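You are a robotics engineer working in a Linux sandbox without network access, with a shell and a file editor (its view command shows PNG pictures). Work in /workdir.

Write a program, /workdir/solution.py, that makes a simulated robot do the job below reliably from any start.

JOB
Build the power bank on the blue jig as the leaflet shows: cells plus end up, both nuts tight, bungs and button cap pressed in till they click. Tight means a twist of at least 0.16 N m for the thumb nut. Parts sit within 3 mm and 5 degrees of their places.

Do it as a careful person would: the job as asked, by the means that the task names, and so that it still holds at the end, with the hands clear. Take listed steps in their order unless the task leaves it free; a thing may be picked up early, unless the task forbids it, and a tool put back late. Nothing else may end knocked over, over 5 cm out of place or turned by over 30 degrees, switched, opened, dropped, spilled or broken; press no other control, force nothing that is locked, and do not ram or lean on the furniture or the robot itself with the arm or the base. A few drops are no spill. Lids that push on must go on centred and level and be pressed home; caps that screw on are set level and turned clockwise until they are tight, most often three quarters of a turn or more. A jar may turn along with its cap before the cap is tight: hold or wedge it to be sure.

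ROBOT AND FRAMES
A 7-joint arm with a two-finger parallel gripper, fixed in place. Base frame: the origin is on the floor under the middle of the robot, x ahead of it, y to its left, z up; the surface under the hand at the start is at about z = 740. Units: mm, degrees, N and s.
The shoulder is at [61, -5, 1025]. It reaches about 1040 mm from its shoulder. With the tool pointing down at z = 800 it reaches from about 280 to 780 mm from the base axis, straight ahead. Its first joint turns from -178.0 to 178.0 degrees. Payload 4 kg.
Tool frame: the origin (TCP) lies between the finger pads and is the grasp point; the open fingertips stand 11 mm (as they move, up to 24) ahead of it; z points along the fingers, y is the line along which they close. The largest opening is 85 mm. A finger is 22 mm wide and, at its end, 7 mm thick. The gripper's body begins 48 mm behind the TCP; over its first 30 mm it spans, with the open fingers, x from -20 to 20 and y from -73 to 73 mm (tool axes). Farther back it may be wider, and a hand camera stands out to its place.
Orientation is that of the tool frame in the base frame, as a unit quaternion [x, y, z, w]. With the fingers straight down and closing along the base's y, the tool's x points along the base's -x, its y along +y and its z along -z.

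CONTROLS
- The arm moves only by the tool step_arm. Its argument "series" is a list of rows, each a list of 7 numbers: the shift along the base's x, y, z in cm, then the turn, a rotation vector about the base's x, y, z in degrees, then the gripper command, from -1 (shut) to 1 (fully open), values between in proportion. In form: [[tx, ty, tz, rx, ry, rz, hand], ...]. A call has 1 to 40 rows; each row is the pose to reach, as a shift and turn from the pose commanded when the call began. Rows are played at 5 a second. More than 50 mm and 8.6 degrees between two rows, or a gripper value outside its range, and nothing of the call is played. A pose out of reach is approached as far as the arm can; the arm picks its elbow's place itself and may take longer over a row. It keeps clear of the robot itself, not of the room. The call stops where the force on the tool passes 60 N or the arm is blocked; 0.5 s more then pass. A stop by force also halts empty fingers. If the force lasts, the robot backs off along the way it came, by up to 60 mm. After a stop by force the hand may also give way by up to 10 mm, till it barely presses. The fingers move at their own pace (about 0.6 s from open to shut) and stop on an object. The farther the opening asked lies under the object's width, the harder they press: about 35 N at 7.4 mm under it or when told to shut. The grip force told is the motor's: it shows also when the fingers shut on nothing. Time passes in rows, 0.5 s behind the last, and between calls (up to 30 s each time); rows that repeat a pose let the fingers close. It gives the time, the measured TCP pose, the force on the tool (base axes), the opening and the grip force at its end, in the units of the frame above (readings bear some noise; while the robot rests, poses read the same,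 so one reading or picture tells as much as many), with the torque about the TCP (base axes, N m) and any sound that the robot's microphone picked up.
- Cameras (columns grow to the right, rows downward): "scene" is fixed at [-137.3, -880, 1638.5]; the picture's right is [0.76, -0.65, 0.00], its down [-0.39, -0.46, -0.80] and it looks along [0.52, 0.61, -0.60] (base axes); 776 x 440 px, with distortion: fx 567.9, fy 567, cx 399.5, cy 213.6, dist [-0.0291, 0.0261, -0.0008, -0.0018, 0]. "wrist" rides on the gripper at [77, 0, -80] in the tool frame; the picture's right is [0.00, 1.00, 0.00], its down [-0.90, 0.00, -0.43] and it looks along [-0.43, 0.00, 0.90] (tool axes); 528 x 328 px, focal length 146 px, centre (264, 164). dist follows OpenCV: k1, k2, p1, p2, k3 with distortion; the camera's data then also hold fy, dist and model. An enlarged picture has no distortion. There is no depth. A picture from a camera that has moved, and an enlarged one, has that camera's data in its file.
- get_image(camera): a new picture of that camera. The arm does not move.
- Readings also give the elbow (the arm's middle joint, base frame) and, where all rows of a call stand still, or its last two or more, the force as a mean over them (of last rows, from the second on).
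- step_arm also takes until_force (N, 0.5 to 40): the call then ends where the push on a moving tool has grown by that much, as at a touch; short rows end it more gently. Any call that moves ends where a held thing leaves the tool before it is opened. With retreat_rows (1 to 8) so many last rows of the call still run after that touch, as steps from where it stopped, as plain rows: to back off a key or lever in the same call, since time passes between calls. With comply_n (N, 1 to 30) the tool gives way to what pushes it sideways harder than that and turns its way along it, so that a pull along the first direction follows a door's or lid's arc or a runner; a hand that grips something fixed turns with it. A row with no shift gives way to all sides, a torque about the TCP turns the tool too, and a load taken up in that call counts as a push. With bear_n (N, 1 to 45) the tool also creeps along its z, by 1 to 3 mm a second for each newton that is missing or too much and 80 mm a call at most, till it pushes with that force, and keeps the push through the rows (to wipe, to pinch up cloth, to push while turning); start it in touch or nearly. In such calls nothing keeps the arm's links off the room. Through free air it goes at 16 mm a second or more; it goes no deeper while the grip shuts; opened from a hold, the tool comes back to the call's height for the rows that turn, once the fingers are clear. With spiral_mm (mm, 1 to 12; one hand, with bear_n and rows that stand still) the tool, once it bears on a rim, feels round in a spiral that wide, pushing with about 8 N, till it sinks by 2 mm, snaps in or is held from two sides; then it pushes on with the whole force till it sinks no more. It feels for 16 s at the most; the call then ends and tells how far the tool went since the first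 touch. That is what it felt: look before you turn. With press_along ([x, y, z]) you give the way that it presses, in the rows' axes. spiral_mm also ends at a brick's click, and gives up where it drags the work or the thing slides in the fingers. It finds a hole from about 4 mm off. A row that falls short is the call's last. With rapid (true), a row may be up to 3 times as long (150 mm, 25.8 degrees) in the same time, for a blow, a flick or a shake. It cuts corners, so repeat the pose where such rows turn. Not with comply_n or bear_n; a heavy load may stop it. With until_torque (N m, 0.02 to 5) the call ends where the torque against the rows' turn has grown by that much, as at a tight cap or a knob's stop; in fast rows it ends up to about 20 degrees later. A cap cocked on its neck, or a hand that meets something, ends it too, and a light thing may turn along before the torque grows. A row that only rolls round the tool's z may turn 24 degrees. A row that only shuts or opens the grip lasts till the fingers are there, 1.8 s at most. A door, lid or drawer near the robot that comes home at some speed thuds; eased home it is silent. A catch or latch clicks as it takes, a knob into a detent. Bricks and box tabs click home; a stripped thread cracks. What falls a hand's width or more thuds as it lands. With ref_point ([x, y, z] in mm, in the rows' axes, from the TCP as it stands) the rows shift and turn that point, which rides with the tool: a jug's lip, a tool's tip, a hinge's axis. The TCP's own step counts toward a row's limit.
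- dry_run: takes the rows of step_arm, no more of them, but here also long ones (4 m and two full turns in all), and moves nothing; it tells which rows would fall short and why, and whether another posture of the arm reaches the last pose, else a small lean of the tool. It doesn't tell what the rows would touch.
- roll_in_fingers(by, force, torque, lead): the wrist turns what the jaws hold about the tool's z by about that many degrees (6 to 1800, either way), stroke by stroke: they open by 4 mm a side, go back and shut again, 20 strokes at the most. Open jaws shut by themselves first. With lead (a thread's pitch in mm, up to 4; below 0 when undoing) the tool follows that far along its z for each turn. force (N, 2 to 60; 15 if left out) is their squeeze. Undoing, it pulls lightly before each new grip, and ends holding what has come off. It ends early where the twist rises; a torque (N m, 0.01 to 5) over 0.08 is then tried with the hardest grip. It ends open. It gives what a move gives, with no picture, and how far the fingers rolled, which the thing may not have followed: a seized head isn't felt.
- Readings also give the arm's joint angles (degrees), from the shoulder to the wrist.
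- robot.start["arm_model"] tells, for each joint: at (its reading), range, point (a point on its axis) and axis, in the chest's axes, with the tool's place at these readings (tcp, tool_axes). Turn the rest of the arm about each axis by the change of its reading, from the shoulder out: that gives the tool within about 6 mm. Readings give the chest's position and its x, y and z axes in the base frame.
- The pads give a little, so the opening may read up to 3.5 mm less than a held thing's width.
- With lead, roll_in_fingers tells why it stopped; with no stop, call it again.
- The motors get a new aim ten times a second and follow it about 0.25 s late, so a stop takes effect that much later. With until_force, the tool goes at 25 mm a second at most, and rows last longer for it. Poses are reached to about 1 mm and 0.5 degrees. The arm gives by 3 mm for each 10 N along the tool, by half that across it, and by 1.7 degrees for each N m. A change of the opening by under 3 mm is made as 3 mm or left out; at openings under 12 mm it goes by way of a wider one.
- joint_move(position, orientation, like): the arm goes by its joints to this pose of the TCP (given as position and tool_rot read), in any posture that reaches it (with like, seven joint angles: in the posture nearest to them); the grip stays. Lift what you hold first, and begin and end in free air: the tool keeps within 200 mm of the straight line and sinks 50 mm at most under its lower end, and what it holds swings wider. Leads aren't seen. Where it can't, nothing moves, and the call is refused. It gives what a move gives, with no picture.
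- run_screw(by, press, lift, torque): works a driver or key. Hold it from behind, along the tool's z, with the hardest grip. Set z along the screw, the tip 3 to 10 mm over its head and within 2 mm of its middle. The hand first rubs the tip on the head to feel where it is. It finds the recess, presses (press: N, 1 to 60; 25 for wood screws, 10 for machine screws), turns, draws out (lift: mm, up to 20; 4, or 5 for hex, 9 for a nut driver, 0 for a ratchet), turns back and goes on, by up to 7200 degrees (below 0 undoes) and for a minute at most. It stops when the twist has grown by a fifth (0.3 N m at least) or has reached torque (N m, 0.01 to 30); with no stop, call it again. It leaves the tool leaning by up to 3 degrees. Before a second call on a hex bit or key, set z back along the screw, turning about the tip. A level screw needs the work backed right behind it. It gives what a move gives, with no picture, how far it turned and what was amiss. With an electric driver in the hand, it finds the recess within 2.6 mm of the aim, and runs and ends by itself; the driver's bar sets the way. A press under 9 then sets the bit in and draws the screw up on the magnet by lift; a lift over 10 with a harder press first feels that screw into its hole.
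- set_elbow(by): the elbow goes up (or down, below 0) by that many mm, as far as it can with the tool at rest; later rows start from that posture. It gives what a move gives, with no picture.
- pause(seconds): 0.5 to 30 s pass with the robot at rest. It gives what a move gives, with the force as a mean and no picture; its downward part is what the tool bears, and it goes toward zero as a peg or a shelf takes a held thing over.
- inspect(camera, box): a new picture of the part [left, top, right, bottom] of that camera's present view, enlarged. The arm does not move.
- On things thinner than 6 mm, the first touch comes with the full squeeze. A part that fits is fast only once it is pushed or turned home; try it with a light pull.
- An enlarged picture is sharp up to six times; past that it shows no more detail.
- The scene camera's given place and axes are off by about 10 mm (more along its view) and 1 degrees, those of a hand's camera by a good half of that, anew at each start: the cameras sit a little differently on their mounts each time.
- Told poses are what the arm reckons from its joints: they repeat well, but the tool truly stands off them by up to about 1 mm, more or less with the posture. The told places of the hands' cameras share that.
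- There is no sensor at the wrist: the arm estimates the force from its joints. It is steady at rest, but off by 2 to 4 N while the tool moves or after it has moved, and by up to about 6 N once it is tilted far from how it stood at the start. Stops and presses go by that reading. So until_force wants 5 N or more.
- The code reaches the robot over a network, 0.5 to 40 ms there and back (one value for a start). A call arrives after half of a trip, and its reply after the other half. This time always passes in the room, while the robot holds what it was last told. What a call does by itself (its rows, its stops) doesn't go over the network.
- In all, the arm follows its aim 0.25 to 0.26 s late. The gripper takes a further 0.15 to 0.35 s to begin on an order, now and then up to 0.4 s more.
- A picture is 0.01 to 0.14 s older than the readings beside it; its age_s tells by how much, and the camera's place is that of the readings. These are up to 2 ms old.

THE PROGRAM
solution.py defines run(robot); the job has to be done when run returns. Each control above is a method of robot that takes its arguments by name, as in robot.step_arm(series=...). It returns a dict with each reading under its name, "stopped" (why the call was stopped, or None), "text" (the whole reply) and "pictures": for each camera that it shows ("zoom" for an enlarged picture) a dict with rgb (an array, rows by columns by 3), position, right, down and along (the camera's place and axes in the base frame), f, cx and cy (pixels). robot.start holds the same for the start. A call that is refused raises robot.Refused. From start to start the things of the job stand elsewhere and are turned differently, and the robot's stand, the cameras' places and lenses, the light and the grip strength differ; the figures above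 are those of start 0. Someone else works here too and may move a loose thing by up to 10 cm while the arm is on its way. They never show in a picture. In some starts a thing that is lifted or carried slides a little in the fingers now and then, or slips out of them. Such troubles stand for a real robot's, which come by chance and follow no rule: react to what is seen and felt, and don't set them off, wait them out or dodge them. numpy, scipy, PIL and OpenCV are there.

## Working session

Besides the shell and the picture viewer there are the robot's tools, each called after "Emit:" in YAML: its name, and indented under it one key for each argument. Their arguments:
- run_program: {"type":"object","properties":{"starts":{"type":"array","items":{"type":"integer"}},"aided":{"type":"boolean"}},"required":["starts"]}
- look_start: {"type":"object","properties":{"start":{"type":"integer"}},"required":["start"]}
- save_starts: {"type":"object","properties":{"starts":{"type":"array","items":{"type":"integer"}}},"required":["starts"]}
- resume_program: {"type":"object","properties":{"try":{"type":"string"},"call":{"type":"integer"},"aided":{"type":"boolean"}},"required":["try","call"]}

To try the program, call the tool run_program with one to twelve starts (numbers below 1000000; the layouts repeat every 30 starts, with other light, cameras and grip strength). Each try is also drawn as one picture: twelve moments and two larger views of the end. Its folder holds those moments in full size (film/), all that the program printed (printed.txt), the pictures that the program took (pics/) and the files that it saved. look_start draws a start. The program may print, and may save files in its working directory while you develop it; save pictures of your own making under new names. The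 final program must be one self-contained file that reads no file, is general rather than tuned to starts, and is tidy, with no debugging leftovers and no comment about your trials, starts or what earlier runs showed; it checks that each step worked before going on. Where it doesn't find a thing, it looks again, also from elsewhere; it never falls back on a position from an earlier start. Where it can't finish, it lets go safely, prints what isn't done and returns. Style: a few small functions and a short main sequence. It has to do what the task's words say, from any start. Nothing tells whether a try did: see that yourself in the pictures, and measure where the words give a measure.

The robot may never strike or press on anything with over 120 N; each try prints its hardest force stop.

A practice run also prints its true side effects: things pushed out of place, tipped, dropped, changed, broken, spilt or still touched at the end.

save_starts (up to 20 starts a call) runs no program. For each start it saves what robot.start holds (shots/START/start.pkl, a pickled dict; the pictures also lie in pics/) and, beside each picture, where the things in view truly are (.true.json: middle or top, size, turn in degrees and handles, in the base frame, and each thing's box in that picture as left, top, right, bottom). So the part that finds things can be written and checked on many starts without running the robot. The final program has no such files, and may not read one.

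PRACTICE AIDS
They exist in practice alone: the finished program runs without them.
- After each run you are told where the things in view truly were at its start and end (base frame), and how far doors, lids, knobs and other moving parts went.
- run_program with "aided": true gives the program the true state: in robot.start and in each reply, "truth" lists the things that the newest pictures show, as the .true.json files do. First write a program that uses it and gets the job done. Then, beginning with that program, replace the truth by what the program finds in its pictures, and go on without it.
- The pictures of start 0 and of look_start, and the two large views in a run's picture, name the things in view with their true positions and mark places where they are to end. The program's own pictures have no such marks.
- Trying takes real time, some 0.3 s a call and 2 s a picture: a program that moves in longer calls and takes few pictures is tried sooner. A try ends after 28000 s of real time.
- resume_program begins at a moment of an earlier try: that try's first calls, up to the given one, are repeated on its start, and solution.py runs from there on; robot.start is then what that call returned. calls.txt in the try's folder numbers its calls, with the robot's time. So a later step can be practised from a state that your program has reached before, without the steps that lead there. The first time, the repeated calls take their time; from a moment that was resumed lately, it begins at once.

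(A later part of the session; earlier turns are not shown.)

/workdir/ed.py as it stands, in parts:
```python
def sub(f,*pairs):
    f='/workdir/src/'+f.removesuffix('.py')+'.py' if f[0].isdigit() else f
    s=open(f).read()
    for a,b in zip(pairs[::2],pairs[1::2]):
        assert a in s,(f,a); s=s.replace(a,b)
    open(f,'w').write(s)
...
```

```bash
cd /workdir && cat src/50_bench.py src/60_plan.py
```

```text
# ---------------------------------------------------------------- the bench

TABLE = np.array([(-345.0, -615.0), (440.0, 615.0)])  # its corners, from the jig that is fixed on it
TALLEST = 135.0


class Relief:
    """The height of the table, the walls and some solids, each grown by a margin."""

    def __init__(self, bench, solids, margin):
        self.corner = bench.area[0] - 200
        self.heights = np.full(np.ptp(TABLE, axis=0).astype(int) + 210, bench.table, np.float32)
        self.heights[-10:] = self.heights[:, -10:] = bench.table + 2000
        for solid in sorted(solids, key=lambda solid: solid[:, 2].max()):
            outline = np.rint(16 * (solid[:, :2] - self.corner)[:, ::-1]).astype(np.int32)
            cv2.fillConvexPoly(self.heights, cv2.convexHull(outline), solid[:, 2].max(), shift=4)
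        window = cv2.getStructuringElement(cv2.MORPH_ELLIPSE, (2 * margin + 1,) * 2)
        self.heights = cv2.dilate(self.heights, window)

    def depth(self, points):
        """How far each point lies under the surface."""
        at = (points[..., :2] - self.corner + 0.5).astype(int).clip(0, np.array(self.heights.shape) - 1)
        return self.heights[at[..., 0], at[..., 1]] - points[..., 2]


class Bench:
    """What is known of the table and the things on it."""

    def __init__(self, arm):
        self.arm, self.camera = arm, Camera(arm)
        self.table, self.things, self.jig, self.area = 740.0, [], None, None
        self.misses = []  # the tool's poses in grips that came to nothing

    def others(self, thing=None):
        return [other for other in self.things if other is not thing]

    def built(self, kind):
        return [thing for thing in self.things if thing.kind is kind and thing.seated]

    def loose(self, near):
        """The parts that aren't built in yet, by their distance from a point."""
        return sorted((thing for thing in self.things if thing.kind.loose and not thing.seated),
                      key=lambda thing: norm((thing.middle - near)[:2]))

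    def relief(self, margin, without=None, more=()):
        solids = [solid for thing in self.others(without) for solid in thing.solids()]
        return Relief(self, solids + list(more), margin)

    def travel(self, goal, load=np.zeros((0, 3)), opening=None):
        """Goes to a pose with the hand, and the load's points in it, passing above everything;
        tells whether it got there."""
        points = np.vstack([hand_points(int(self.arm.asked)), load])
        return self.arm.travel(goal, points, self.table + TALLEST + 15, opening)

    def glance(self, point, distance, width, turned=0, lean=0, aside=0):
        """A picture of a point from as near to that distance as the things around it allow."""
        pose = self.camera.station(point, distance, turned, lean, aside)
        if self.things:
            relief = self.relief(12)
            for farther in range(0, 200, 20):
                pose = self.camera.station(point, distance + farther, turned, lean, aside)
                if relief.depth(carry(pose, hand_points(int(WIDEST)))).max() < -20:
                    break
            else:
                pose = self.camera.station(point, distance + 100, 0, 35)
        self.travel(pose)
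        return self.camera.look(point, width)

    def around(self, point, distance, width):
        """Pictures of a point from the left, from the front and from the right."""
        return [self.glance(point, distance + more, width, 0, lean, aside * distance)
                for more, lean, aside in ((0, 10, 0.9), (30, 35, 0), (0, 10, -0.9))]

    def find_jig(self):
        """Finds the jig, and with it the table and the camera's true place on the hand."""
        for y in (0, 250, -250):
            spot = np.array([550, y, self.table])
            view = self.glance(spot, 380, 800)
            self.camera.white = np.median(view.rgb[:200].reshape(-1, 3), axis=0)
            area = spot[:2] + np.array([(-250, -400), (200, 400)])
            found = [search(JIG, [view], at, 50, [self.table])
                     for at in islice(spots(JIG, [view], area, self.table + 12, []), 4)]
            jig = best_of(found)
            if jig and jig.score > 0.3:
                views = [self.glance(jig.middle, 245, 420, turned, 10) for turned in (100, -100)]
                views += self.around(jig.middle, 270, 340)
                close = self.camera.look(self.arm.pose[:3, 3], 130)
                jig.pose[2, 3] = self.touch(np.r_[jig.middle[:2], self.table + 12]) - 12
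                jig = calibrate(self.camera, jig, views + [view], 8)
                fingers = align(self.camera, close)
                self.jig = calibrate(self.camera, jig, views + [view], 0.01)
                say("jig", desc(self.jig), fingers.score, shift_between(close.tool, fingers.pose), (self.camera.mount - MOUNT)[:3, 3], turn_between(MOUNT, self.camera.mount))  # DBG
                if min(self.jig.score, fingers.score) > 0.4:
                    self.table, self.things, self.jig.seated = self.jig.pose[2, 3], [self.jig], True
                    self.area = self.jig.middle[:2] + TABLE
                    return
        raise Trouble("the jig was not found")

    def touch(self, point):
        """The height of the surface near a point, as the shut fingers feel it."""
        tool = tool_pose(point + UP * fingertips(0), 0)
        self.travel(nudged(tool, 15 * UP), opening=0)
        height = self.arm.lower(tool, 4, 0, -4, -8)
        self.arm.move(nudged(tool, 40 * UP))
        self.arm.move(opening=WIDEST)
        return point[2] + height

    def survey(self, lean=0):
        """Pictures of the whole table."""
        places = [self.jig.pose[:3, 3] + (x, y, 0) for k, y in enumerate(range(-460, 461, 230))
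                  for x in (-190, 30, 250)[::(-1) ** k]]
        return [self.glance(place, 370, 545, -bearing(place), lean) for place in places]

    def floors(self, kind, spot):
        """The heights at which a thing near this spot could rest."""
        levels, doubt = {0}, kind.size[1] / 2 + 10
        for thing in self.things if kind.loose else ():
            if thing.gap(spot) < doubt:
                levels |= set(thing.kind.floors or [round(thing.top - self.table)] * thing.seated)
            if thing.gap(spot) < -2 * doubt and thing.kind.floors:
                levels -= {0}
        return self.table + np.array(sorted(levels))

    def buried(self, thing, guess=None):
        """Whether a find lies within something else, so that it can't be real."""
        return self.relief(0, guess).depth(thing.middle) > min(1.5, 0.1 * min(thing.kind.size))

    def discover(self, kind, views, on_things=False):
        """Things of this kind that the pictures seem to show and that are new, the best first;
        if asked, also those that lie on things among which they are hard to make out."""
        plain, known = kind.colour in (None, pale), []
        for thing in self.things:
            if thing.kind.colour is kind.colour or not (on_things or thing.kind in (JIG, TRAY, RACK)):
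                known += thing.solids()
            elif plain and not on_things:
                known += thing.solids()[thing.kind is TRAY:]
        limit, found, distinct = (50 if plain else 4 * kind.count) * (1 + on_things), [], []
        for spot in islice(spots(kind, views, self.area, self.table + kind.middle[2] + 3, known), limit):
            near = [view for view in views if view.shows(spot[None], -0.2 * kind.size[0])[0]]
            if near:
                found.append(search(kind, near, spot, 8 + 0.18 * max(kind.size), self.floors(kind, spot), 2))
        for thing in sorted(found, key=lambda thing: -thing.score):
            if all(norm((thing.middle - other.middle)[:2]) > 0.9 * kind.size[1] for other in distinct
                   ) and not self.buried(thing):
                distinct.append(thing)
        return distinct

    def take_stock(self, views):
        """Finds anew everything that isn't built in; returns the doubtful finds."""
        self.camera.white = np.median([view.rgb[::8, ::8] for view in views], axis=(0, 1, 2))
        self.things, doubtful = [thing for thing in self.things if thing.seated], []
        for kind in (LEAFLET, TRAY, RACK, SLEEVE, BAR, BOARD, CRADLE, LID, CELL, PILLAR, BUNG, CAP,
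                     NUT, SPACER):
            wanted = kind.count - len(self.built(kind))
            found = self.discover(kind, views) if wanted else []
            likely = [thing for thing in found[:wanted] if thing.score > 0.2]
            self.things += likely
            doubtful += found[len(likely):wanted + 4]
        say("stock", *[desc(thing) for thing in self.things])  # DBG
        return doubtful

    def near(self, thing):
        """The solids that may hide some of a thing."""
        return [solid for other in self.others(thing) for solid in other.solids()
                if solid[:, 2].max() > thing.bottom + 4 and norm(solid.mean(0) - thing.middle) < 300]

    def watch(self, thing):
        """A picture of a thing from where the hand is."""
        view = self.camera.look(thing.middle, 45 + 1.5 * max(thing.kind.size))
        self.last = view  # DBG
        return view.behind(self.near(thing) + thing.solids()[len(thing.kind.bodies):])

    def examine(self, thing):
        """Looks closely at a thing and measures how it rests; the score tells if it is there."""
        size = max(thing.kind.size)
        views = [view.behind(self.near(thing))
                 for view in self.around(thing.middle, 190 + 0.3 * size, 60 + 1.7 * size)]
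        return measure(thing, views, self.floors(thing.kind, thing.middle))

    def leads(self, kind, near):
        """Guesses at a part, each with the score that proves it: where such a part was last
        seen, round about there, and wherever a new survey suggests one."""
        for thing in self.loose(near):
            if thing.kind is kind:
                if thing.score:
                    yield thing, 0.4
                self.things.remove(thing)
                views = self.around(thing.middle, 330, 520)
                for on_things in (False, True):
                    for other in self.discover(kind, views, on_things)[:3]:
                        say("around", on_things, desc(other))  # DBG
                        if other.score > 0.15 + 0.07 * on_things:
                            yield other, 0.4 + 0.05 * on_things
        for lean, least in ((15, 0.4), (-15, 0.36), (0, 0.32)):
            views = self.survey(lean)
            doubtful = self.take_stock(views)
            yield from ((thing, least) for thing in self.loose(near) + doubtful if thing.kind is kind)
            yield from ((thing, least) for thing in self.discover(kind, views, True)[:4])

    def locate(self, kind, near):
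        """A loose part of this kind, freshly measured, or None; those near a point are tried first."""
        for guess, least in self.leads(kind, near):
            seen = self.examine(guess)
            if seen.score > least + 0.2 * self.buried(seen, guess):
                self.things = self.others(guess) + [seen]
                return seen
        return None

    def free_spots(self, thing):
        """Clear places on the table that the arm reaches well, the best first."""
        relief, half = self.relief(0, thing), thing.kind.size[0] / 2
        room = [cv2.distanceTransform((relief.heights < self.table + over).astype(np.uint8), cv2.DIST_L2, 5)
                for over in (1, 30)]
        places = np.dstack(np.indices(relief.heights.shape)) + relief.corner
        worth = (3 * np.minimum(room[0], 45 + half) + np.minimum(room[1], 120 + half)
                 - 0.5 * abs(norm(places - SHOULDER[:2], axis=2) - 450))
        worth[((places < self.area[0] + 70 + half) | (places > self.area[1] - 150)).any(2)] = -np.inf
        for _ in range(3):
            spot = places.reshape(-1, 2)[worth.argmax()]
            worth[norm(places - spot, axis=2) < 120] = -np.inf
            yield np.r_[spot, self.table]


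# ---------------------------------------------------------------- choosing a grip

WALL, ENTRY = 2.0, 20.0  # a lying sleeve is taken by its end wall, with a finger reaching into it
END, SWIVEL = 66, 75     # a flat part is turned over by its end, which swivels in the fingers
PIVOT = frame((END, 0, 0), (0, -SWIVEL, 0)) @ frame((-END, 0, 0))


@dataclass
class Plan:
    cost: float
    width: float
    play: float        # how much wider than the part the fingers open
    grasp: np.ndarray  # the tool as it takes the part
    held: np.ndarray   # the part in the tool frame
    goal: np.ndarray   # where the part is to go
    drop: float        # how far above that the fingers have to let go


def pinches(kind, moving_only):
    """Ways to pinch a part: a frame at the top of the line of contact with y across the part,
    the width there, the line's length, how far beside the line a pad still holds, and a cost."""
    width, low, high = kind.grip
    if kind is CRADLE and moving_only:
        return [(frame((RODS[0], 0, z), UP * yaw), 5, 30, -1, abs(yaw - 90) / 90) for z in (115, 75)
                for yaw in range(0, 180, 30)] + [(frame((0, -13, 12), ON_SIDE), 24, 26, 1, 0)]
    if kind.size[0] > 100:
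        ways = [(frame((x, 0, high)), width, high - low, 1, x / 40) for x in (0, 19, 45, END)[:3 + moving_only]]
        ways += [(frame((SLOTS[0], 0, 12)), PORT, 10, 3, 4)] * (kind is BOARD)
    else:
        ways = [(frame(UP * high), width, high - low, 1.5 if kind.period else -1, 0)]
        ways += [(frame(UP * high, UP * 90), kind.size[0], high - low, 3, 0.5)] * bool(kind.period)
        ways += [(frame((5, 0, high)), width, high - low, 1.5, 1)] * bool(kind.period and moving_only)
    if moving_only and kind is SLEEVE:
        ways += [(frame((78, 0, high), UP * 90), WALL, 0, 0, 6)]
    elif moving_only:
        flip = frame(UP * (low + high), OVER)
        ways += [(flip @ pinch, *rest) for pinch, *rest in ways if not kind.flips and rest[0] != PORT]
        ways += [(frame(kind.middle + 9 * UP), width, 18, -1, 0.5)] * (high - low > 30)
        if kind is BOARD:
            return ways + [(frame((x, -12, high / 2), ON_SIDE), high, 12, 1.5, 1.5) for x in (-END, END)]
        ways += [(frame(kind.middle, ON_SIDE) @ frame(2 * UP), kind.size[2], 4, 1.5, 1.5)]
    return ways


def holds(width, length, beside, slant):
    """Shifts of the slanted tool from a pinch's frame, each with a cost, the cheapest first."""
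    if width == WALL:
        return [(0, (slant / 16, 0, -19.4 - ENTRY))] * (abs(slant) == 45)
    line, found = np.linspace(0, length, 40), []
    for aside, back in product((0, 2, -2, 4, -4, 6, -6, 8, -8), (26, 21, 17, 14, 11, 9.5, 8, 7, 6, 5, 4, 3)):
        across = aside - line * np.sin(np.radians(slant))
        behind = back - line * np.cos(np.radians(slant))
        inside = np.minimum(11 - abs(across), np.minimum(behind, 36 - behind)) + beside
        firmness = min(1, np.clip(inside / 4, 0, 1).mean() * max(1, length / 18))
        if firmness > 0.12:
            found.append((4 * (1 - firmness) + abs(aside) / 8 + back / 200,
                          (-aside, 0, back - fingertips(width))))
    return sorted(found)


def awkward(tools):
    """What it costs to point the fingers as these poses do."""
    lean, roll = np.degrees(np.arccos(np.clip(-tools[:, 2, 2], -1, 1))), abs(tools[:, 2, 1])
    return np.where((lean > 62) | (roll > 0.6), np.inf, (lean / 42) ** 2 + 3 * roll)


def easiest(tools, extra, width, part, reliefs, drop, most):
    """Of these tool poses the one with most room, if it costs under `most`: its cost, its index,
    the fingers' play, and how far it has to stay up. The camera should see the point `part`."""
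    load, sight = strain(tools), np.linspace([*MOUNT[:3, 3], 1], [*part, 1], 30)[:-6]
    hidden = reliefs[1].depth(np.einsum("kij,nj->kni", tools, sight)) > 0
    costs = (extra + awkward(tools) + np.where(load < 1, 2 * load, np.inf) + abs(twist(tools)) / 400
             + 3 * hidden.mean(1))
    best = None
    for k, play in product(np.argsort(costs)[:24], (11, 6)):
        cost = costs[k] + (11 - play) / 5
        if cost < most:
            points = hand_points(width, width + play)
            if reliefs[0].depth(carry(tools[k], points[:900:3])).max() > drop:
                continue
            body, points = points[:, 2] < -135, carry(tools[k], points)
            depth = max(reliefs[0].depth(points).max(), reliefs[1].depth(points[body]).max()) + 0.7
            rise = max(0, depth)
            cost += rise / 6 + np.mean(reliefs[1].depth(points + rise * UP) > 0) * 12
            if depth <= drop and cost < most:
                most, best = cost, (cost, k, play, rise)
    return best


def plan_grip(bench, thing, goals, steepest, drop, moving_only=False):
    """The best way to take a thing so that it can be let go at one of the goals, or None."""
    kind, twins = thing.kind, thing.kind.twins()
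    slim = np.maximum(1 - 5 / np.array(kind.size), 0.1)
    own = [carry(thing.pose, kind.middle + slim * (body - kind.middle)) for body in kind.bodies if kind is not BOARD]
    own += thing.solids()[len(kind.bodies):] * (not moving_only)
    there = bench.relief(1, thing), bench.relief(6, thing)
    here = bench.relief(1, thing, own), there[1]
    ends = np.array([goal @ twin for goal in goals for twin in twins])
    slants = [slant for slant in (*range(-90, 91, 10), -45, 45) if abs(slant) <= steepest]
    ways, best = [], Plan(30, *[None] * 6)
    for (pinch, width, length, beside, fee), slant in product(pinches(kind, moving_only), slants):
        rolls = ((0, 9, -9, 17, -17, 25, -25) if kind is SLEEVE and moving_only and width > WALL
                 else (0, 38, -38) if width < WALL else (0,))
        starts = np.array([thing.pose @ twin @ pinch @ frame(-6 * UP, (roll, 0, 0))
                           @ frame(6 * UP) @ inv(pinch) for roll in rolls for twin in twins])
        tool, fee = pinch @ tool_pose((0, 0, 0), 0, slant), fee + abs(slant) / 25 * (not moving_only)
        least = awkward(starts @ tool).min() + awkward(ends @ tool).min()
        fees = np.repeat(np.abs(rolls) / 5, len(twins))
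        ways += [(least + fee + cost, fee + cost, width, starts, fees, tool @ frame(shift))
                 for cost, shift in holds(width, length, beside, slant) * bool(least < 30)]
    for least, cost, width, starts, fees, tool in sorted(ways, key=lambda way: way[0]):
        if least > best.cost - 0.2:
            break
        grasps = starts @ tool
        for miss in bench.misses:
            fees = fees + 2 * (abs(grasps - miss) < (0.3, 0.3, 0.3, 20)).all((1, 2))
        part, most, spread = inv(tool)[:3, 3], best.cost - cost, 10 * (width < WALL)
        take = easiest(grasps, fees, width + spread, part, here, 0, most)
        leave = take and easiest(ends @ tool, 0, width, part, there, drop, most - take[0])
        if leave:
            best = Plan(cost + take[0] + leave[0], width, (take[2] + spread, leave[2]),
                        grasps[take[1]], inv(tool), ends[leave[1]], leave[3])
    return best if best.width else None


def plan_move(bench, thing):
    """A plan to move a thing to a clear spot: upright, or else so that it is nearer to being set up."""
    def goals(turn, yaws):
        return [frame(spot, UP * (bearing(spot) + yaw)) @ kind.resting(turn) for spot in spots for yaw in yaws]

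    def set_up(thing):
        plan = plan_grip(bench, thing, goals((0, 0, 0), range(0, kind.period or 1, 30)), 90, 0.5, True)
        if plan or kind not in FLAT:
            return plan
        if thing.pose[2, 2] > -0.7:
            return plan_grip(bench, thing, goals((55, 0, 0), range(0, 360, 90)), 90, 3, True)
        return plan_grip(bench, thing, [goal @ PIVOT for goal in goals((0, 0, 0), range(0, 360, 20))], 90, 20, True)

    @lru_cache
    def lying():
        poses = goals(kind.tumbles[0], (0, 180) if kind.size[0] < 100 else (45, 90, 135))
        return [pose for pose in poses if set_up(Thing(kind, pose))] or poses

    def advance(thing):
        return set_up(thing) or plan_grip(bench, thing, lying(), 90, 5, True)

    kind, spots = thing.kind, list(bench.free_spots(thing))
    plan = advance(thing)
    if plan:
        return plan
    same_side = goals(turn_between(np.eye(4), thing.levelled().pose), range(0, 360, 60))
    plan = plan_grip(bench, thing, same_side, 90, 3, True)
    better = (plan_grip(bench, thing, [goal], 90, 3, True) for goal in same_side if advance(Thing(kind, goal)))
    return plan and next(filter(None, better), plan)


def plan_shove(bench, thing):
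    """Where to put the shut fingers beside a thing, and how to push so that it gets more room."""
    points, room = carry(thing.pose, thing.kind.corners), thing.top - thing.bottom - 3
    tight, wide, full = bench.relief(0, thing), bench.relief(25, thing), bench.relief(1)
    inward, steps, options = next(bench.free_spots(thing)) - thing.middle, np.arange(0, 91, 10), []
    for yaw, turned, lean in product(range(0, 360, 15), range(0, 360, 90), (0, 25, -25, 45, -45)):
        way = carry(frame(turn=UP * yaw), (1, 0, 0))
        tool = tool_pose(thing.middle, yaw + turned, lean) @ frame((-lean / 9, 0, -fingertips(0)))
        tips = carry(tool, list(product((-11, 11), (-7, 7), (fingertips(0), fingertips(0) - room))))
        tool = nudged(tool, way * (min(points @ way) - max(tips @ way) - 6) + UP * (thing.bottom - min(tips[:, 2])))
        hand, shifts = carry(tool, hand_points(0)[::5]), steps[:, None, None] * way
        rise, stuck = full.depth(hand).max() + 1, np.mean(tight.depth(points + shifts) > 4, axis=1)
        free = np.cumprod((stuck < stuck[0] + 0.15) & (tight.depth(hand + shifts).max(1) < max(rise, 0) + 1))
        costs = np.where(free & (steps > 10), 8 * np.mean(wide.depth(points + shifts) > 4, axis=1)
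                         + 20 * stuck + abs(steps - 40) / 25, np.inf)
        options.append((tool, (steps[costs.argmin()] + 6) * way,
                        costs.min() + angle(way, inward) / 60 + 30 * (rise > room)))
    tools, ways, costs = map(np.array, zip(*options))
    best = easiest(tools, costs, 0, (0, 0, 20), (full, bench.relief(6, thing)), room, 30)
    if not best:
        raise Trouble(f"there is no way to get at the {thing.kind.name}")
    return nudged(tools[best[1]], UP * (best[3] + 1)), ways[best[1]]
```

```bash
cd /workdir && cat src/70_work.py; cat resume.py; cat stress.py; cat resume.txt
```

```text
# ---------------------------------------------------------------- handling parts

@dataclass
class Seat:
    """Where parts of a kind go; heights are those of their underside above the cradle's."""
    kind: Kind
    places: tuple      # along the cradle
    level: float       # when it is home
    mouth: float       # when it starts to go in
    guide: Kind        # what the camera aims it by
    fasten: object     # how it is put in
    steepest: int = 50  # how far the fingers may slant to it
    drop: float = 0.5  # how far it may slide home by itself; below 0, room to press it farther

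    @property
    def depth(self):
        return self.mouth - self.level


def take(bench, thing, plan):
    """Picks a thing up, after a last look from just above it."""
    arm = bench.arm
    say("plan", plan.cost, plan.width, plan.play, "drop", plan.drop, "tool z", plan.grasp[:3, 2], (plan.goal @ inv(plan.held))[:3, 2], "held", plan.held[:3, 3])  # DBG
    if not bench.travel(reachable(nudged(plan.grasp, 30 * UP)), opening=plan.width + plan.play[0]):
        raise Trouble(f"the {thing.kind.name} was out of reach")
    seen = fit(thing, [bench.watch(thing)], (3, 3, 0.2, 0.1, 0.1, 3), 3)
    show(bench.last, thing, seen)  # DBG
    say("hover", desc(seen), seen.middle - thing.middle)  # DBG
    if seen.score < 0.25 or norm(seen.middle - thing.middle) > 4:
        raise Trouble(f"the {thing.kind.name} has moved")
    grasp = seen.pose @ inv(thing.pose) @ plan.grasp
    arm.move(nudged(grasp, 22 * UP))
    if arm.lower(grasp, 0, force=8) > 1.5:
        raise Trouble(f"the fingers met something by the {thing.kind.name}")
    if plan.width == WALL and arm.move(grasp @ frame(UP * ENTRY), step=3, until_force=8):
        arm.move(grasp)
        raise Trouble("the finger did not get into the sleeve")
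    arm.move(opening=plan.width - 9, rest=3)
    say("grip", arm.opening, arm.reply["grip_force"], arm.reply["wrist_force"])  # DBG
    if not arm.gripping or not -4 < arm.opening - plan.width < 1.5:
        arm.move(opening=plan.width + plan.play[0], rest=3)
        arm.move(grasp)
        raise Trouble(f"the {thing.kind.name} was not gripped")
    thing.held = nudged(plan.held, shift_between(arm.pose, grasp) @ grasp[:3, :3] * (1, 0, 1))
    arm.go(nudged(arm.aim, 22 * UP), step=6, rest=0)


def in_hand(bench, thing, held):
    """Measures how far the held thing has slid from where it was gripped; returns the picture."""
    arm = bench.arm
    thing.pose, axes = arm.pose @ held, arm.pose[:3, :3]
    view, sideways = bench.watch(thing), np.cross(axes[:, 1], UP)
    seen = fit(thing, [view], (0.7, 0.3, 0.7, 0.1, 0.3, 0.1), 1.5, axes)
    slid = best_of(fit(Thing(thing.kind, nudged(start.pose, -sunk * UP)), [view], (1, 0.3, 4, 0.1, 8, 0.1),
                       4, np.c_[sideways, axes[:, 1], np.cross(sideways, axes[:, 1])])
                   for start in thing.shifts() for sunk in range(0, 21, 5))
    show(view, seen, slid)  # DBG
    for one in (seen, slid):  # DBG
        say("held", one.score, "shift", (one.middle - thing.middle) @ axes, "turn", turn_between(thing.pose, one.pose) @ axes, arm.opening)  # DBG
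    if slid.score > seen.score + (0.12 if seen.score > 0.3 and thing.kind.size[0] < 100 else 0.05):
        seen = slid
    if not arm.gripping or seen.score < 0.25 and thing.kind in (CELL, PILLAR):
        raise Trouble(f"the {thing.kind.name} has slipped in the fingers")
    if seen.score > 0.2:
        thing.pose, thing.held = seen.pose, inv(arm.pose) @ seen.pose
    return view


def bring(bench, thing, goal):
    """Carries the held thing to a pose, with a look at it on the way down and another there."""
    held = thing.held
    if not bench.travel(reachable(nudged(goal @ inv(held), 55 * UP)), np.vstack(Thing(thing.kind, held).solids())):
        raise Trouble(f"the place for the {thing.kind.name} was out of reach")
    in_hand(bench, thing, held)
    bench.arm.go(goal @ inv(thing.held), step=20)
    return in_hand(bench, thing, held)


def let_go(arm, thing, plan):
    thing.pose, thing.held = arm.pose @ thing.held, None
    arm.move(opening=plan.width + plan.play[1], rest=3)
    arm.move(nudged(arm.aim, 30 * (UP - arm.aim[2, 1] * arm.aim[:3, 1])), step=8)


def set_down(bench, thing, plan):
    """Puts the held thing down on the table. One that is being turned over is stood on its
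    far end and lowered in an arc."""
    arm, flat = bench.arm, plan.goal @ inv(PIVOT)
    swivel = SWIVEL * (thing.kind in FLAT and flat[2, 2] > 0.99)
    arc = [(thing.kind.size[0] / 2 + END) * carry(frame(turn=(0, -turn, 0)), (1, 0, 0))
           for turn in np.linspace(swivel, 0, 16)]
    arc = [flat[:3, :3] @ (point - arc[-1]) for point in arc]
    bring(bench, thing, nudged(plan.goal, arc[0] + 12 * UP))
    tool = plan.goal @ inv(thing.held)
    arm.go(*(nudged(tool, point + 2 * UP) for point in arc if point[2] > plan.drop + 4),
           nudged(tool, UP * (plan.drop + 6)), step=10)
    arm.move(nudged(tool, UP * (arm.lower(tool, plan.drop + 1, -6) + 0.3)))
    let_go(arm, thing, plan)
    thing.pose = flat if swivel else thing.pose


def recover(bench, thing, plan):
    """Frees the hand after a failed step; what it still holds is put down again."""
    arm = bench.arm
    if thing.held is not None and arm.gripping:
        if thing.kind in FLAT:
            plan.goal = plan.grasp @ plan.held
        else:
            spot, was = next(bench.free_spots(thing)), plan.goal[:3, 3]
            plan.goal = nudged(plan.goal, spot - was, UP * (bearing(spot) - bearing(was)))
            plan.goal[2, 3] += bench.table - Thing(thing.kind, plan.goal).bottom
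        with suppress(Trouble):
            return set_down(bench, thing, plan)
    if thing.held is not None and arm.gripping:
        arm.lower(arm.aim, bench.table - Thing(thing.kind, arm.pose @ thing.held).bottom)
        return let_go(arm, thing, plan)
    if thing.held is not None:
        thing.pose, thing.held, thing.score = frame((*(arm.pose @ thing.held)[:2, 3], bench.table)), None, 0
    arm.move(reachable(nudged(arm.aim, 30 * UP)), step=8)


@contextmanager
def holding(bench, thing, plan):
    """Takes a thing for the steps that follow, and frees the hand if one of them fails."""
    try:
        take(bench, thing, plan)
        yield
    except (Trouble, bench.arm.robot.Refused):
        bench.misses.append(plan.grasp)
        recover(bench, thing, plan)
        raise


def shove(bench, thing):
    """Pushes a thing toward the open with the shut fingers."""
    tool, way = plan_shove(bench, thing)
    if not bench.travel(reachable(nudged(tool, 30 * UP)), opening=0):
        raise Trouble(f"the {thing.kind.name} was out of reach")
    if bench.arm.lower(tool, 0) < 1.5:
        bench.arm.move(nudged(tool, way), step=5, until_force=12)
    bench.arm.move(nudged(bench.arm.aim, 30 * UP - way / 10), step=8)
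    thing.pose = nudged(thing.pose, shift_between(tool, bench.arm.pose) * (0.8, 0.8, 0))


def make_way(bench, thing):
    """Makes a thing easier to grip: moves it, or else a thing in the way, or else shoves it."""
    for other in bench.loose(thing.middle):
        if other.gap(thing.middle) < 35 + other.top - bench.table:
            other = thing if other is thing else bench.locate(other.kind, other.middle)
            plan = other and plan_move(bench, other)
            if plan:
                with holding(bench, other, plan):
                    return set_down(bench, other, plan)
    return shove(bench, thing)


# ---------------------------------------------------------------- building

def aim(bench, thing, plan, seat):
    """Brings the part over its seat; returns the tool's pose with the part home."""
    over, long = UP * (seat.depth + 8), seat.guide is ROD and thing.kind.size[0] > 100
    view = bring(bench, thing, nudged(plan.goal, over + 30 * long * plan.goal[:3, 1]))
    if seat.guide is ROD:
        along = bench.built(CRADLE)[0].pose[:3, 0]
        places = [plan.goal[:3, 3] - UP * seat.level + x * long * along for x in RODS]
        guide = Thing(ROD, frame(min(places, key=lambda place: norm(place - view.eye[:3, 3]))))
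    else:
        guide = next(other for other in bench.things if other.kind is seat.guide)
    hiders = thing.solids() + [solid for other in bench.built(LID) + bench.built(SLEEVE) for solid in other.solids()]
    view = view.behind(hiders if seat.guide is ROD else bench.near(guide))
    seen = fit(guide, [view], (0.7, 0.7, 0.1, 0.01, 0.01, 0.01), 2)
    show(view, guide, seen)  # DBG
    say("guide", desc(seen), seen.middle - guide.middle)  # DBG
    tool = nudged(plan.goal, (seen.middle - guide.middle) * (seen.score > 0.3)) @ inv(thing.held)
    bench.arm.move(nudged(tool, over - 3 * UP), step=10, rest=2)
    return tool


def feel_in(arm, tool, mouth, end, enough):
    """Lowers a part through the mouth of its seat toward `end`, and tries again round about
    while it is held up higher than `enough`; returns the height at which it ended."""
    height, jams = arm.lower(tool, mouth, end), 0
    for k in range(30):
        if enough <= height < mouth - 4:
            height = arm.lower(nudged(tool, shift_between(tool, arm.aim) * (1, 1, 0)), end, force=14)
            jams += 1
        if not arm.gripping or jams > 3:
            break
        if height < enough:
            return height
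        beside = nudged(tool, carry(frame(turn=UP * 137.5 * k), (0.42 * np.sqrt(k + 1), 0, 0)))
        arm.move(nudged(arm.aim, 2 * UP), nudged(beside, UP * (height + 2)), rest=0)
        height = arm.lower(beside, height, end)
    raise Trouble("the part did not go in")


def slide_in(arm, part, plan, seat, tool):
    """Lowers a part home. A sleeve that binds is left to slide on by itself, as pulling it off
    would lift the work."""
    try:
        feel_in(arm, tool, seat.depth, plan.drop if plan.drop > 0.5 else -3, seat.drop + 3)
    except Trouble:
        if part.kind is not SLEEVE or shift_between(tool, arm.pose)[2] > 70:
            raise


def screw_on(arm, part, plan, seat, tool):
    """Slips a nut over the rod's tip and turns it until it is down and stays tight."""
    height, rolled = feel_in(arm, tool, seat.depth, 0, seat.depth - 3.5), []
    if height < 2:
        part.held, plan.goal = part.held @ NUT.flip, plan.goal @ NUT.flip
        raise Trouble("it found no thread, so it is upside down")
    width = NUT.grip[0]
    place = np.r_[(arm.pose @ part.held)[:2, 3], plan.goal[2, 3] + fingertips(width) + 2.5]
    for _ in range(8):
        height = max(0, min(height, 5 - PITCH * sum(rolled) / 360))
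        arm.move(opening=width + 9, rest=3)
        arm.move(tool_pose(place + UP * height, heading(arm.pose[:3, 0])), step=3, until_force=8)
        reply = arm.note(arm.robot.roll_in_fingers(by=1800, force=15, torque=0.25, lead=PITCH))
        say("roll", shift_between(tool, arm.pose), arm.pose[:3, 3] - place, arm.reply["joint angles"], reply["text"].split("1.0]]")[-1].replace("\n", " | "))  # DBG
        arm.asked, rolled = arm.opening, rolled + [reply["fingers rolled"]]
        if "torque asked" in (reply["stopped"] or "") and rolled[-1] < 30 and sum(rolled) > 1000:
            return
    raise Trouble("the nut did not get tight")


def press_in(arm, part, plan, seat, tool):
    """Sets a stem into its hole and presses until it clicks: in the grip, else with the fingertips."""
    arm.sounds.clear()
    for _ in range(3):
        arm.move(nudged(arm.aim, 2 * UP), nudged(tool, UP * (seat.depth + 4)), step=3)
        arm.lower(tool, seat.depth, -1)
        arm.move(rest=10, bear_n=35, spiral_mm=3, press_along=[0, 0, -1])
        say("press", shift_between(tool, arm.pose), arm.reply["text"].split("first touch")[-1][:20], arm.reply.get("heard"), arm.reply["stopped"])  # DBG
        if "snap" in str(arm.sounds):
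            return
        if arm.gripping and shift_between(tool, arm.pose)[2] < seat.depth - 4:
            break
    else:
        raise Trouble("the part did not go in")
    tool = arm.pose
    arm.move(opening=arm.opening + 10, rest=3)
    arm.move(nudged(tool, 20 * UP), step=8)
    arm.move(opening=0, rest=3)
    arm.lower(tool, 7, 3, -2)
    arm.move(rest=15, bear_n=45)
    say("fingertips", shift_between(tool, arm.pose), arm.reply.get("heard"), arm.reply["wrist_force"], arm.reply["stopped"])  # DBG
    arm.move(nudged(tool, 15 * UP), step=8)
    if "snap" not in str(arm.sounds):
        print(f"No click was heard from the {part.kind.name}.")


SEATS = (Seat(CRADLE, (0,), 0, 9, JIG, slide_in),
         Seat(CELL, POCKETS, 5, 24, CRADLE, slide_in, steepest=30, drop=8),
         Seat(PILLAR, RODS, 24, 120, ROD, slide_in, steepest=30, drop=25),
         Seat(BAR, (0,), 70, 120, ROD, slide_in),
         Seat(SPACER, RODS, 79, 120, ROD, slide_in, drop=25),
         Seat(BOARD, (0,), 88, 120, ROD, slide_in),
         Seat(SLEEVE, (0,), 10, 120, ROD, slide_in),
         Seat(LID, (0,), 101, 120, ROD, slide_in),
         Seat(NUT, RODS, 109, 120, ROD, screw_on, steepest=0),
         Seat(CAP, (0,), 102.5, 109, LID, press_in, steepest=0, drop=-2.3),
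         Seat(BUNG, SLOTS, 102, 109, LID, press_in, steepest=0, drop=-2.3))


def in_place(bench, thing, least):
    """Whether a part sits at its pose; if in doubt, it is looked at from round about."""
    seen = fit(thing, [bench.watch(thing)], (1, 1, 1, 0.1, 0.1, 1))
    show(bench.last, thing, seen)  # DBG
    say("confirm", desc(seen), seen.middle - thing.middle)  # DBG
    if seen.score > least + 0.17 and seen.matches(thing.pose):
        return True
    views = [view.behind(bench.near(thing))
             for view in bench.around(thing.middle, 230, 60 + 1.5 * max(thing.kind.size))]
    seen = fit(thing, views, (1, 1, 1, 0.1, 0.1, 1))
    rival = measure(thing, views, bench.floors(thing.kind, thing.middle))
    say("confirm again", desc(seen), desc(rival))  # DBG
    return seen.score > max(least, 0 if rival.matches(thing.pose) else rival.score - 0.05)


def put_in(bench, part, seat, goal):
    """Builds a part in at the goal if it can be gripped for that; else makes way for it."""
    plan = plan_grip(bench, part, [goal], seat.steepest, seat.drop)
    if not plan:
        return make_way(bench, part)
    try:
        with holding(bench, part, plan):
            seat.fasten(bench.arm, part, plan, seat, aim(bench, part, plan, seat))
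            let_go(bench.arm, part, plan)
    except Trouble:
        if part.score or part.gap(goal[:3, 3]) > 0 or seat.fasten is not slide_in:
            raise
    part.pose = goal
    part.seated = bool(in_place(bench, part, 0.25 if part.score else 0.42))
    if not part.seated:
        raise Trouble("it is not in its place")


def install(bench, seat, goal):
    """Fetches parts of a kind until one sits at the goal."""
    part = None
    for _ in range(25):
        try:
            part = bench.locate(seat.kind, part.middle if part else SHOULDER)
            if not part:
                break
            if seat.fasten is slide_in and part.matches(goal):
                part.pose, part.seated = goal, True
            else:
                put_in(bench, part, seat, goal)
            if part.seated:
                return part
        except (Trouble, bench.arm.robot.Refused) as trouble:
            print(f"{seat.kind.name}: {trouble}; trying again")
            say("TROUBLE", trouble)  # DBG
    raise Trouble(f"a {seat.kind.name} could not be built in")


def build(bench):
    for seat in SEATS:
        for x in seat.places[len(bench.built(seat.kind)):]:
            say("=====", seat.kind.name, x)  # DBG
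            base = bench.built(CRADLE)[0].pose if bench.built(CRADLE) else bench.jig.pose @ frame((0, 0, 12))
            thing = install(bench, seat, base @ frame((x, 0, seat.level)))
            if seat.kind is CRADLE:
                thing.pose = fit(thing, bench.around(thing.middle, 230, 260), (2, 2, 0.1, 0.01, 0.01, 1)).pose
                say("cradle", desc(thing), inv(bench.jig.pose) @ thing.pose[:, 3])  # DBG
            checkpoint(bench, seat, x)  # DBG


def run(robot):
    arm = Arm(robot)
    bench = Bench(arm)
    try:
        bench.find_jig()
        bench.take_stock(bench.survey())
        checkpoint(bench, None, 0)  # DBG
        build(bench)
        print("Done.")
    except (Trouble, robot.Refused) as trouble:
        print("Not done:", trouble)
    arm.move(reachable(nudged(arm.aim, 100 * UP)))
"""Continues from a checkpoint named in /workdir/resume.txt: '<run dir> <call>'."""
import pickle, core as C, devlog
KINDS={k.name:k for k in vars(C).values() if isinstance(k,C.Kind)}
def restore(robot):
    d,n=open('/workdir/resume.txt').read().split()[:2]
    S=pickle.load(open(f'/workdir/runs/{d}/checkpoints.pkl','rb'))[int(n)]
    arm=C.Arm(robot); b=C.Bench(arm); arm.asked=S['asked']
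    b.things=[C.Thing(KINDS[k],p,s,z) for k,p,s,z in S['things']]; b.jig=b.things[0]; b.jig.seated=True
    b.table,b.area,b.camera.mount,b.camera.white=S['table'],S['area'],S['mount'],S['white']
    exec(open('/workdir/resume.txt').read().partition('\n')[2],dict(b=b,C=C))
    return b
def run(robot):
    b=restore(robot)
    try: C.build(b)
    except (C.Trouble,robot.Refused) as t: print('Not done:',t)
    b.arm.move(C.reachable(C.nudged(b.arm.aim,100*C.UP)))
"""Practice only: lets carried parts fall at random, to exercise the recovery."""
import numpy as np, core as C
from devlog import say
P=dict(cradle=.3,cell=.1,pillar=.25,spacer=.35,board=.8,sleeve=.4,lid=.5,bung=.4); P['contact bar']=.4; P['thumb nut']=.3; P['button cap']=.5
class Dropper:
    def __init__(s,robot):
        s.r=robot; s.start=robot.start; s.Refused=robot.Refused; s.left=None; s.jig=None; s.arm=None
    def __getattr__(s,n): return getattr(s.r,n)
    def step_arm(s,series,**kw):
        if s.left is None or kw or len(series)<5: 
            s.left=None if kw else s.left
            return s.r.step_arm(series=series,**kw)
        k=s.left
        if k>=20:   # fall near the jig
            d=np.linalg.norm(s.arm.aim[:2,3]+10*np.array(series)[:,:2]-s.jig[:2],axis=1); near=np.flatnonzero(d<k*3)
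            if not len(near): return s.r.step_arm(series=series)
            k=int(max(0,near[0]-1)); series=series+series[-1:]*3
        elif k>len(series)-3: s.left-=len(series); s.left=max(s.left,0); return s.r.step_arm(series=series)
        s.left=None; rows=[list(r) for r in series[:k+3]]; g=rows[0][6]
        for r in rows[k:]: r[6]=min(1,g+0.55)
        s.r.step_arm(series=rows); r=dict(s.r.step_arm(series=[[0]*6+[g]]*3)); say('INJECT',r['position'],r['opening'])
        r['stopped']='injected: the held thing left the tool'; return r
def run(robot):
    d=Dropper(robot); rng=np.random.default_rng(int(robot.start['pictures']['scene']['rgb'].sum())); done=set()
    take,let_go=C.take,C.let_go
    def take2(bench,thing,plan):
        take(bench,thing,plan); key=thing.kind.name,len(bench.built(thing.kind)); d.arm=bench.arm; d.jig=bench.jig.middle
        final=np.linalg.norm(plan.goal[:2,3]-d.jig[:2])<80
        if key not in done and final and rng.random()<P.get(thing.kind.name,.25): d.left=int(rng.integers(0,14) if rng.random()<.6 else rng.integers(25,50))
        if final: done.add(key)
    def let_go2(*a): d.left=None; let_go(*a)
    C.take,C.let_go=take2,let_go2
    C.run(d)
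024_start35 495
t=[t for t in b.things if t.kind is C.NUT and not t.seated][0]; t.pose=C.frame((318,368,740))
```

```bash
cd /workdir && cat ed.py && cat devlog.py && cat > /tmp/e1.py <<'EOF'
import sys; sys.path.insert(0,'/workdir')
from ed import sub
sub('25_kinds', 'grip=(32, 0, 8), tumbles=[ON_SIDE], flips=True,\n', 'grip=(32, 0, 8), tumbles=[ON_SIDE],\n')
sub('40_find', '''    The ends of a nut look alike, so it keeps those of the guess."""''', '''    A nut or a lid looks alike from above and below, so it keeps the guess's top."""''',
 'or kind is NUT and best.pose', 'or kind in (NUT, LID) and best.pose')
sub('50_bench', '''        self.misses = []  # the tool's poses in grips that came to nothing
''', '''        self.misses = []    # the tool's poses in grips that came to nothing
        self.fallen = set()  # the kinds of the parts that slipped out of the fingers
''')
sub('70_work', '''bench.table)), None, 0
''', '''bench.table)), None, 0
        bench.fallen.add(thing.kind)
''')
EOF
python /tmp/e1.py; grep -n "fallen" src/*.py; ls runs | tail -50 | tr '\n' ' '
```

```text
def sub(f,*pairs):
    f='/workdir/src/'+f.removesuffix('.py')+'.py' if f[0].isdigit() else f
    s=open(f).read()
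    for a,b in zip(pairs[::2],pairs[1::2]):
        assert a in s,(f,a); s=s.replace(a,b)
    open(f,'w').write(s)
def between(f,a,b,new):
    f='/workdir/src/'+f.removesuffix('.py')+'.py' if f[0].isdigit() else f
    s=open(f).read(); i=s.index(a); j=s.index(b,i) if b else len(s)
    open(f,'w').write(s[:i]+new+s[j:])
"""Development wrapper: records every call and reply."""
import pickle, os, time, numpy as np
def pack(r):
    import cv2
    r=dict(r); r['pictures']={k:{**v,'rgb':cv2.imencode('.png',v['rgb'])[1]} for k,v in r.get('pictures',{}).items()}; return r
class Logged:
    def __init__(self, robot):
        CURRENT[0]=self; self._r=robot; self.start=robot.start; self.Refused=robot.Refused; self.log=[('start',{},pack(robot.start))]; self.t0=time.time()
    def __getattr__(self,name):
        f=getattr(self._r,name)
        def call(**kw):
            r=f(**kw); self.log.append((name,kw,pack(r)))
            if time.time()-self.t0>LIMIT[0]: raise RuntimeError('dev time limit')
            return r
        return call
    def save(self):
        import cv2
        out=self.log
        pickle.dump(out,open('log.pkl','wb'))
        print('real time',round(time.time()-self.t0),'cpu',round(time.process_time()),'MB',__import__('resource').getrusage(0).ru_maxrss//1024,'calls',len(out),'pics',sum(len(r['pictures']) for _,_,r in out))
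def load(d):
    import cv2
    L=pickle.load(open(d+'/log.pkl','rb'))
    for n,kw,r in L:
        for v in r['pictures'].values(): v['rgb']=cv2.imdecode(v['rgb'],1)
    return L
LIMIT=[6000]; TR=[0]; CURRENT=[None]; SHOWN=[]
def say(*a):
    n=len(CURRENT[0].log)-1 if CURRENT[0] else 0
    s=f'[{n}] '+' '.join(str(np.round(x,2).tolist()) if isinstance(x,(np.ndarray,float,list,tuple)) else str(x) for x in a)
    if CURRENT[0]: open('trace.txt','a').write(s+'\n')
    else: print(s)
    if a[0]=='=====': TR[0]=0
    if a[0]=='TROUBLE':
        TR[0]+=1
        if TR[0]>=6: raise RuntimeError('dev trouble limit')
def desc(t):
    m=t.middle; P=t.pose
    return f"{t.kind.name.split()[-1]}({m[0]:.1f},{m[1]:.1f},{m[2]:.1f} y{np.degrees(np.arctan2(P[1,0],P[0,0])):.1f} t{np.degrees(np.arccos(np.clip(P[2,2],-1,1))):.1f} s{t.score:.2f})"
def show(view,*things):
    """Draws the things (first green, last magenta) on the view."""
    import cv2
    if not CURRENT[0]: return
    im=np.clip(view.rgb,0,255).astype(np.uint8)
    for t,col in zip(things,[(0,255,0),(255,0,255)][-len(things):]):
        P=view.outline(t.kind,t.pose,110)[0]@t.pose[:3,:3].T+t.pose[:3,3]
        for p in view.project(P[view.shows(P)]): cv2.circle(im,tuple((p*16).astype(int)),10,col,-1,cv2.LINE_AA,4)
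    n=len(CURRENT[0].log)-1; SHOWN.append(n); k=SHOWN.count(n)
    cv2.imwrite(f'v{n:04d}_{k}.jpg',im[...,::-1])
def checkpoint(bench,seat,x):
    if not CURRENT[0]: return
    n=len(CURRENT[0].log)-1
    try: D=pickle.load(open('checkpoints.pkl','rb'))
    except Exception: D={}
    D[n]=dict(things=[(t.kind.name,t.pose,t.score,t.seated) for t in bench.things],mount=bench.camera.mount,white=bench.camera.white,table=bench.table,area=bench.area,asked=bench.arm.asked,done=(seat.kind.name if seat else None,x))
    pickle.dump(D,open('checkpoints.pkl','wb')); say('checkpoint',n)
src/50_bench.py:33:        self.fallen = set()  # the kinds of the parts that slipped out of the fingers
src/70_work.py:119:        bench.fallen.add(thing.kind)
023_start3 023_start6 023_start7 024_start30 024_start31 024_start32 024_start34 024_start35 024_start38 024_start39 024_start40 024_start41 024_start42 024_start45 024_start47 025_start35 026_start60 026_start61 026_start62 026_start63 026_start64 026_start65 026_start66 026_start67 026_start68 026_start69 026_start70 026_start72 027_start100 027_start101 027_start102 027_start103 027_start104 027_start105 027_start106 027_start107 027_start108 027_start109 028_start73 028_start74 028_start75 028_start76 028_start77 028_start78 028_start79 028_start90 028_start91 028_start92 028_start93 028_start94 
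```

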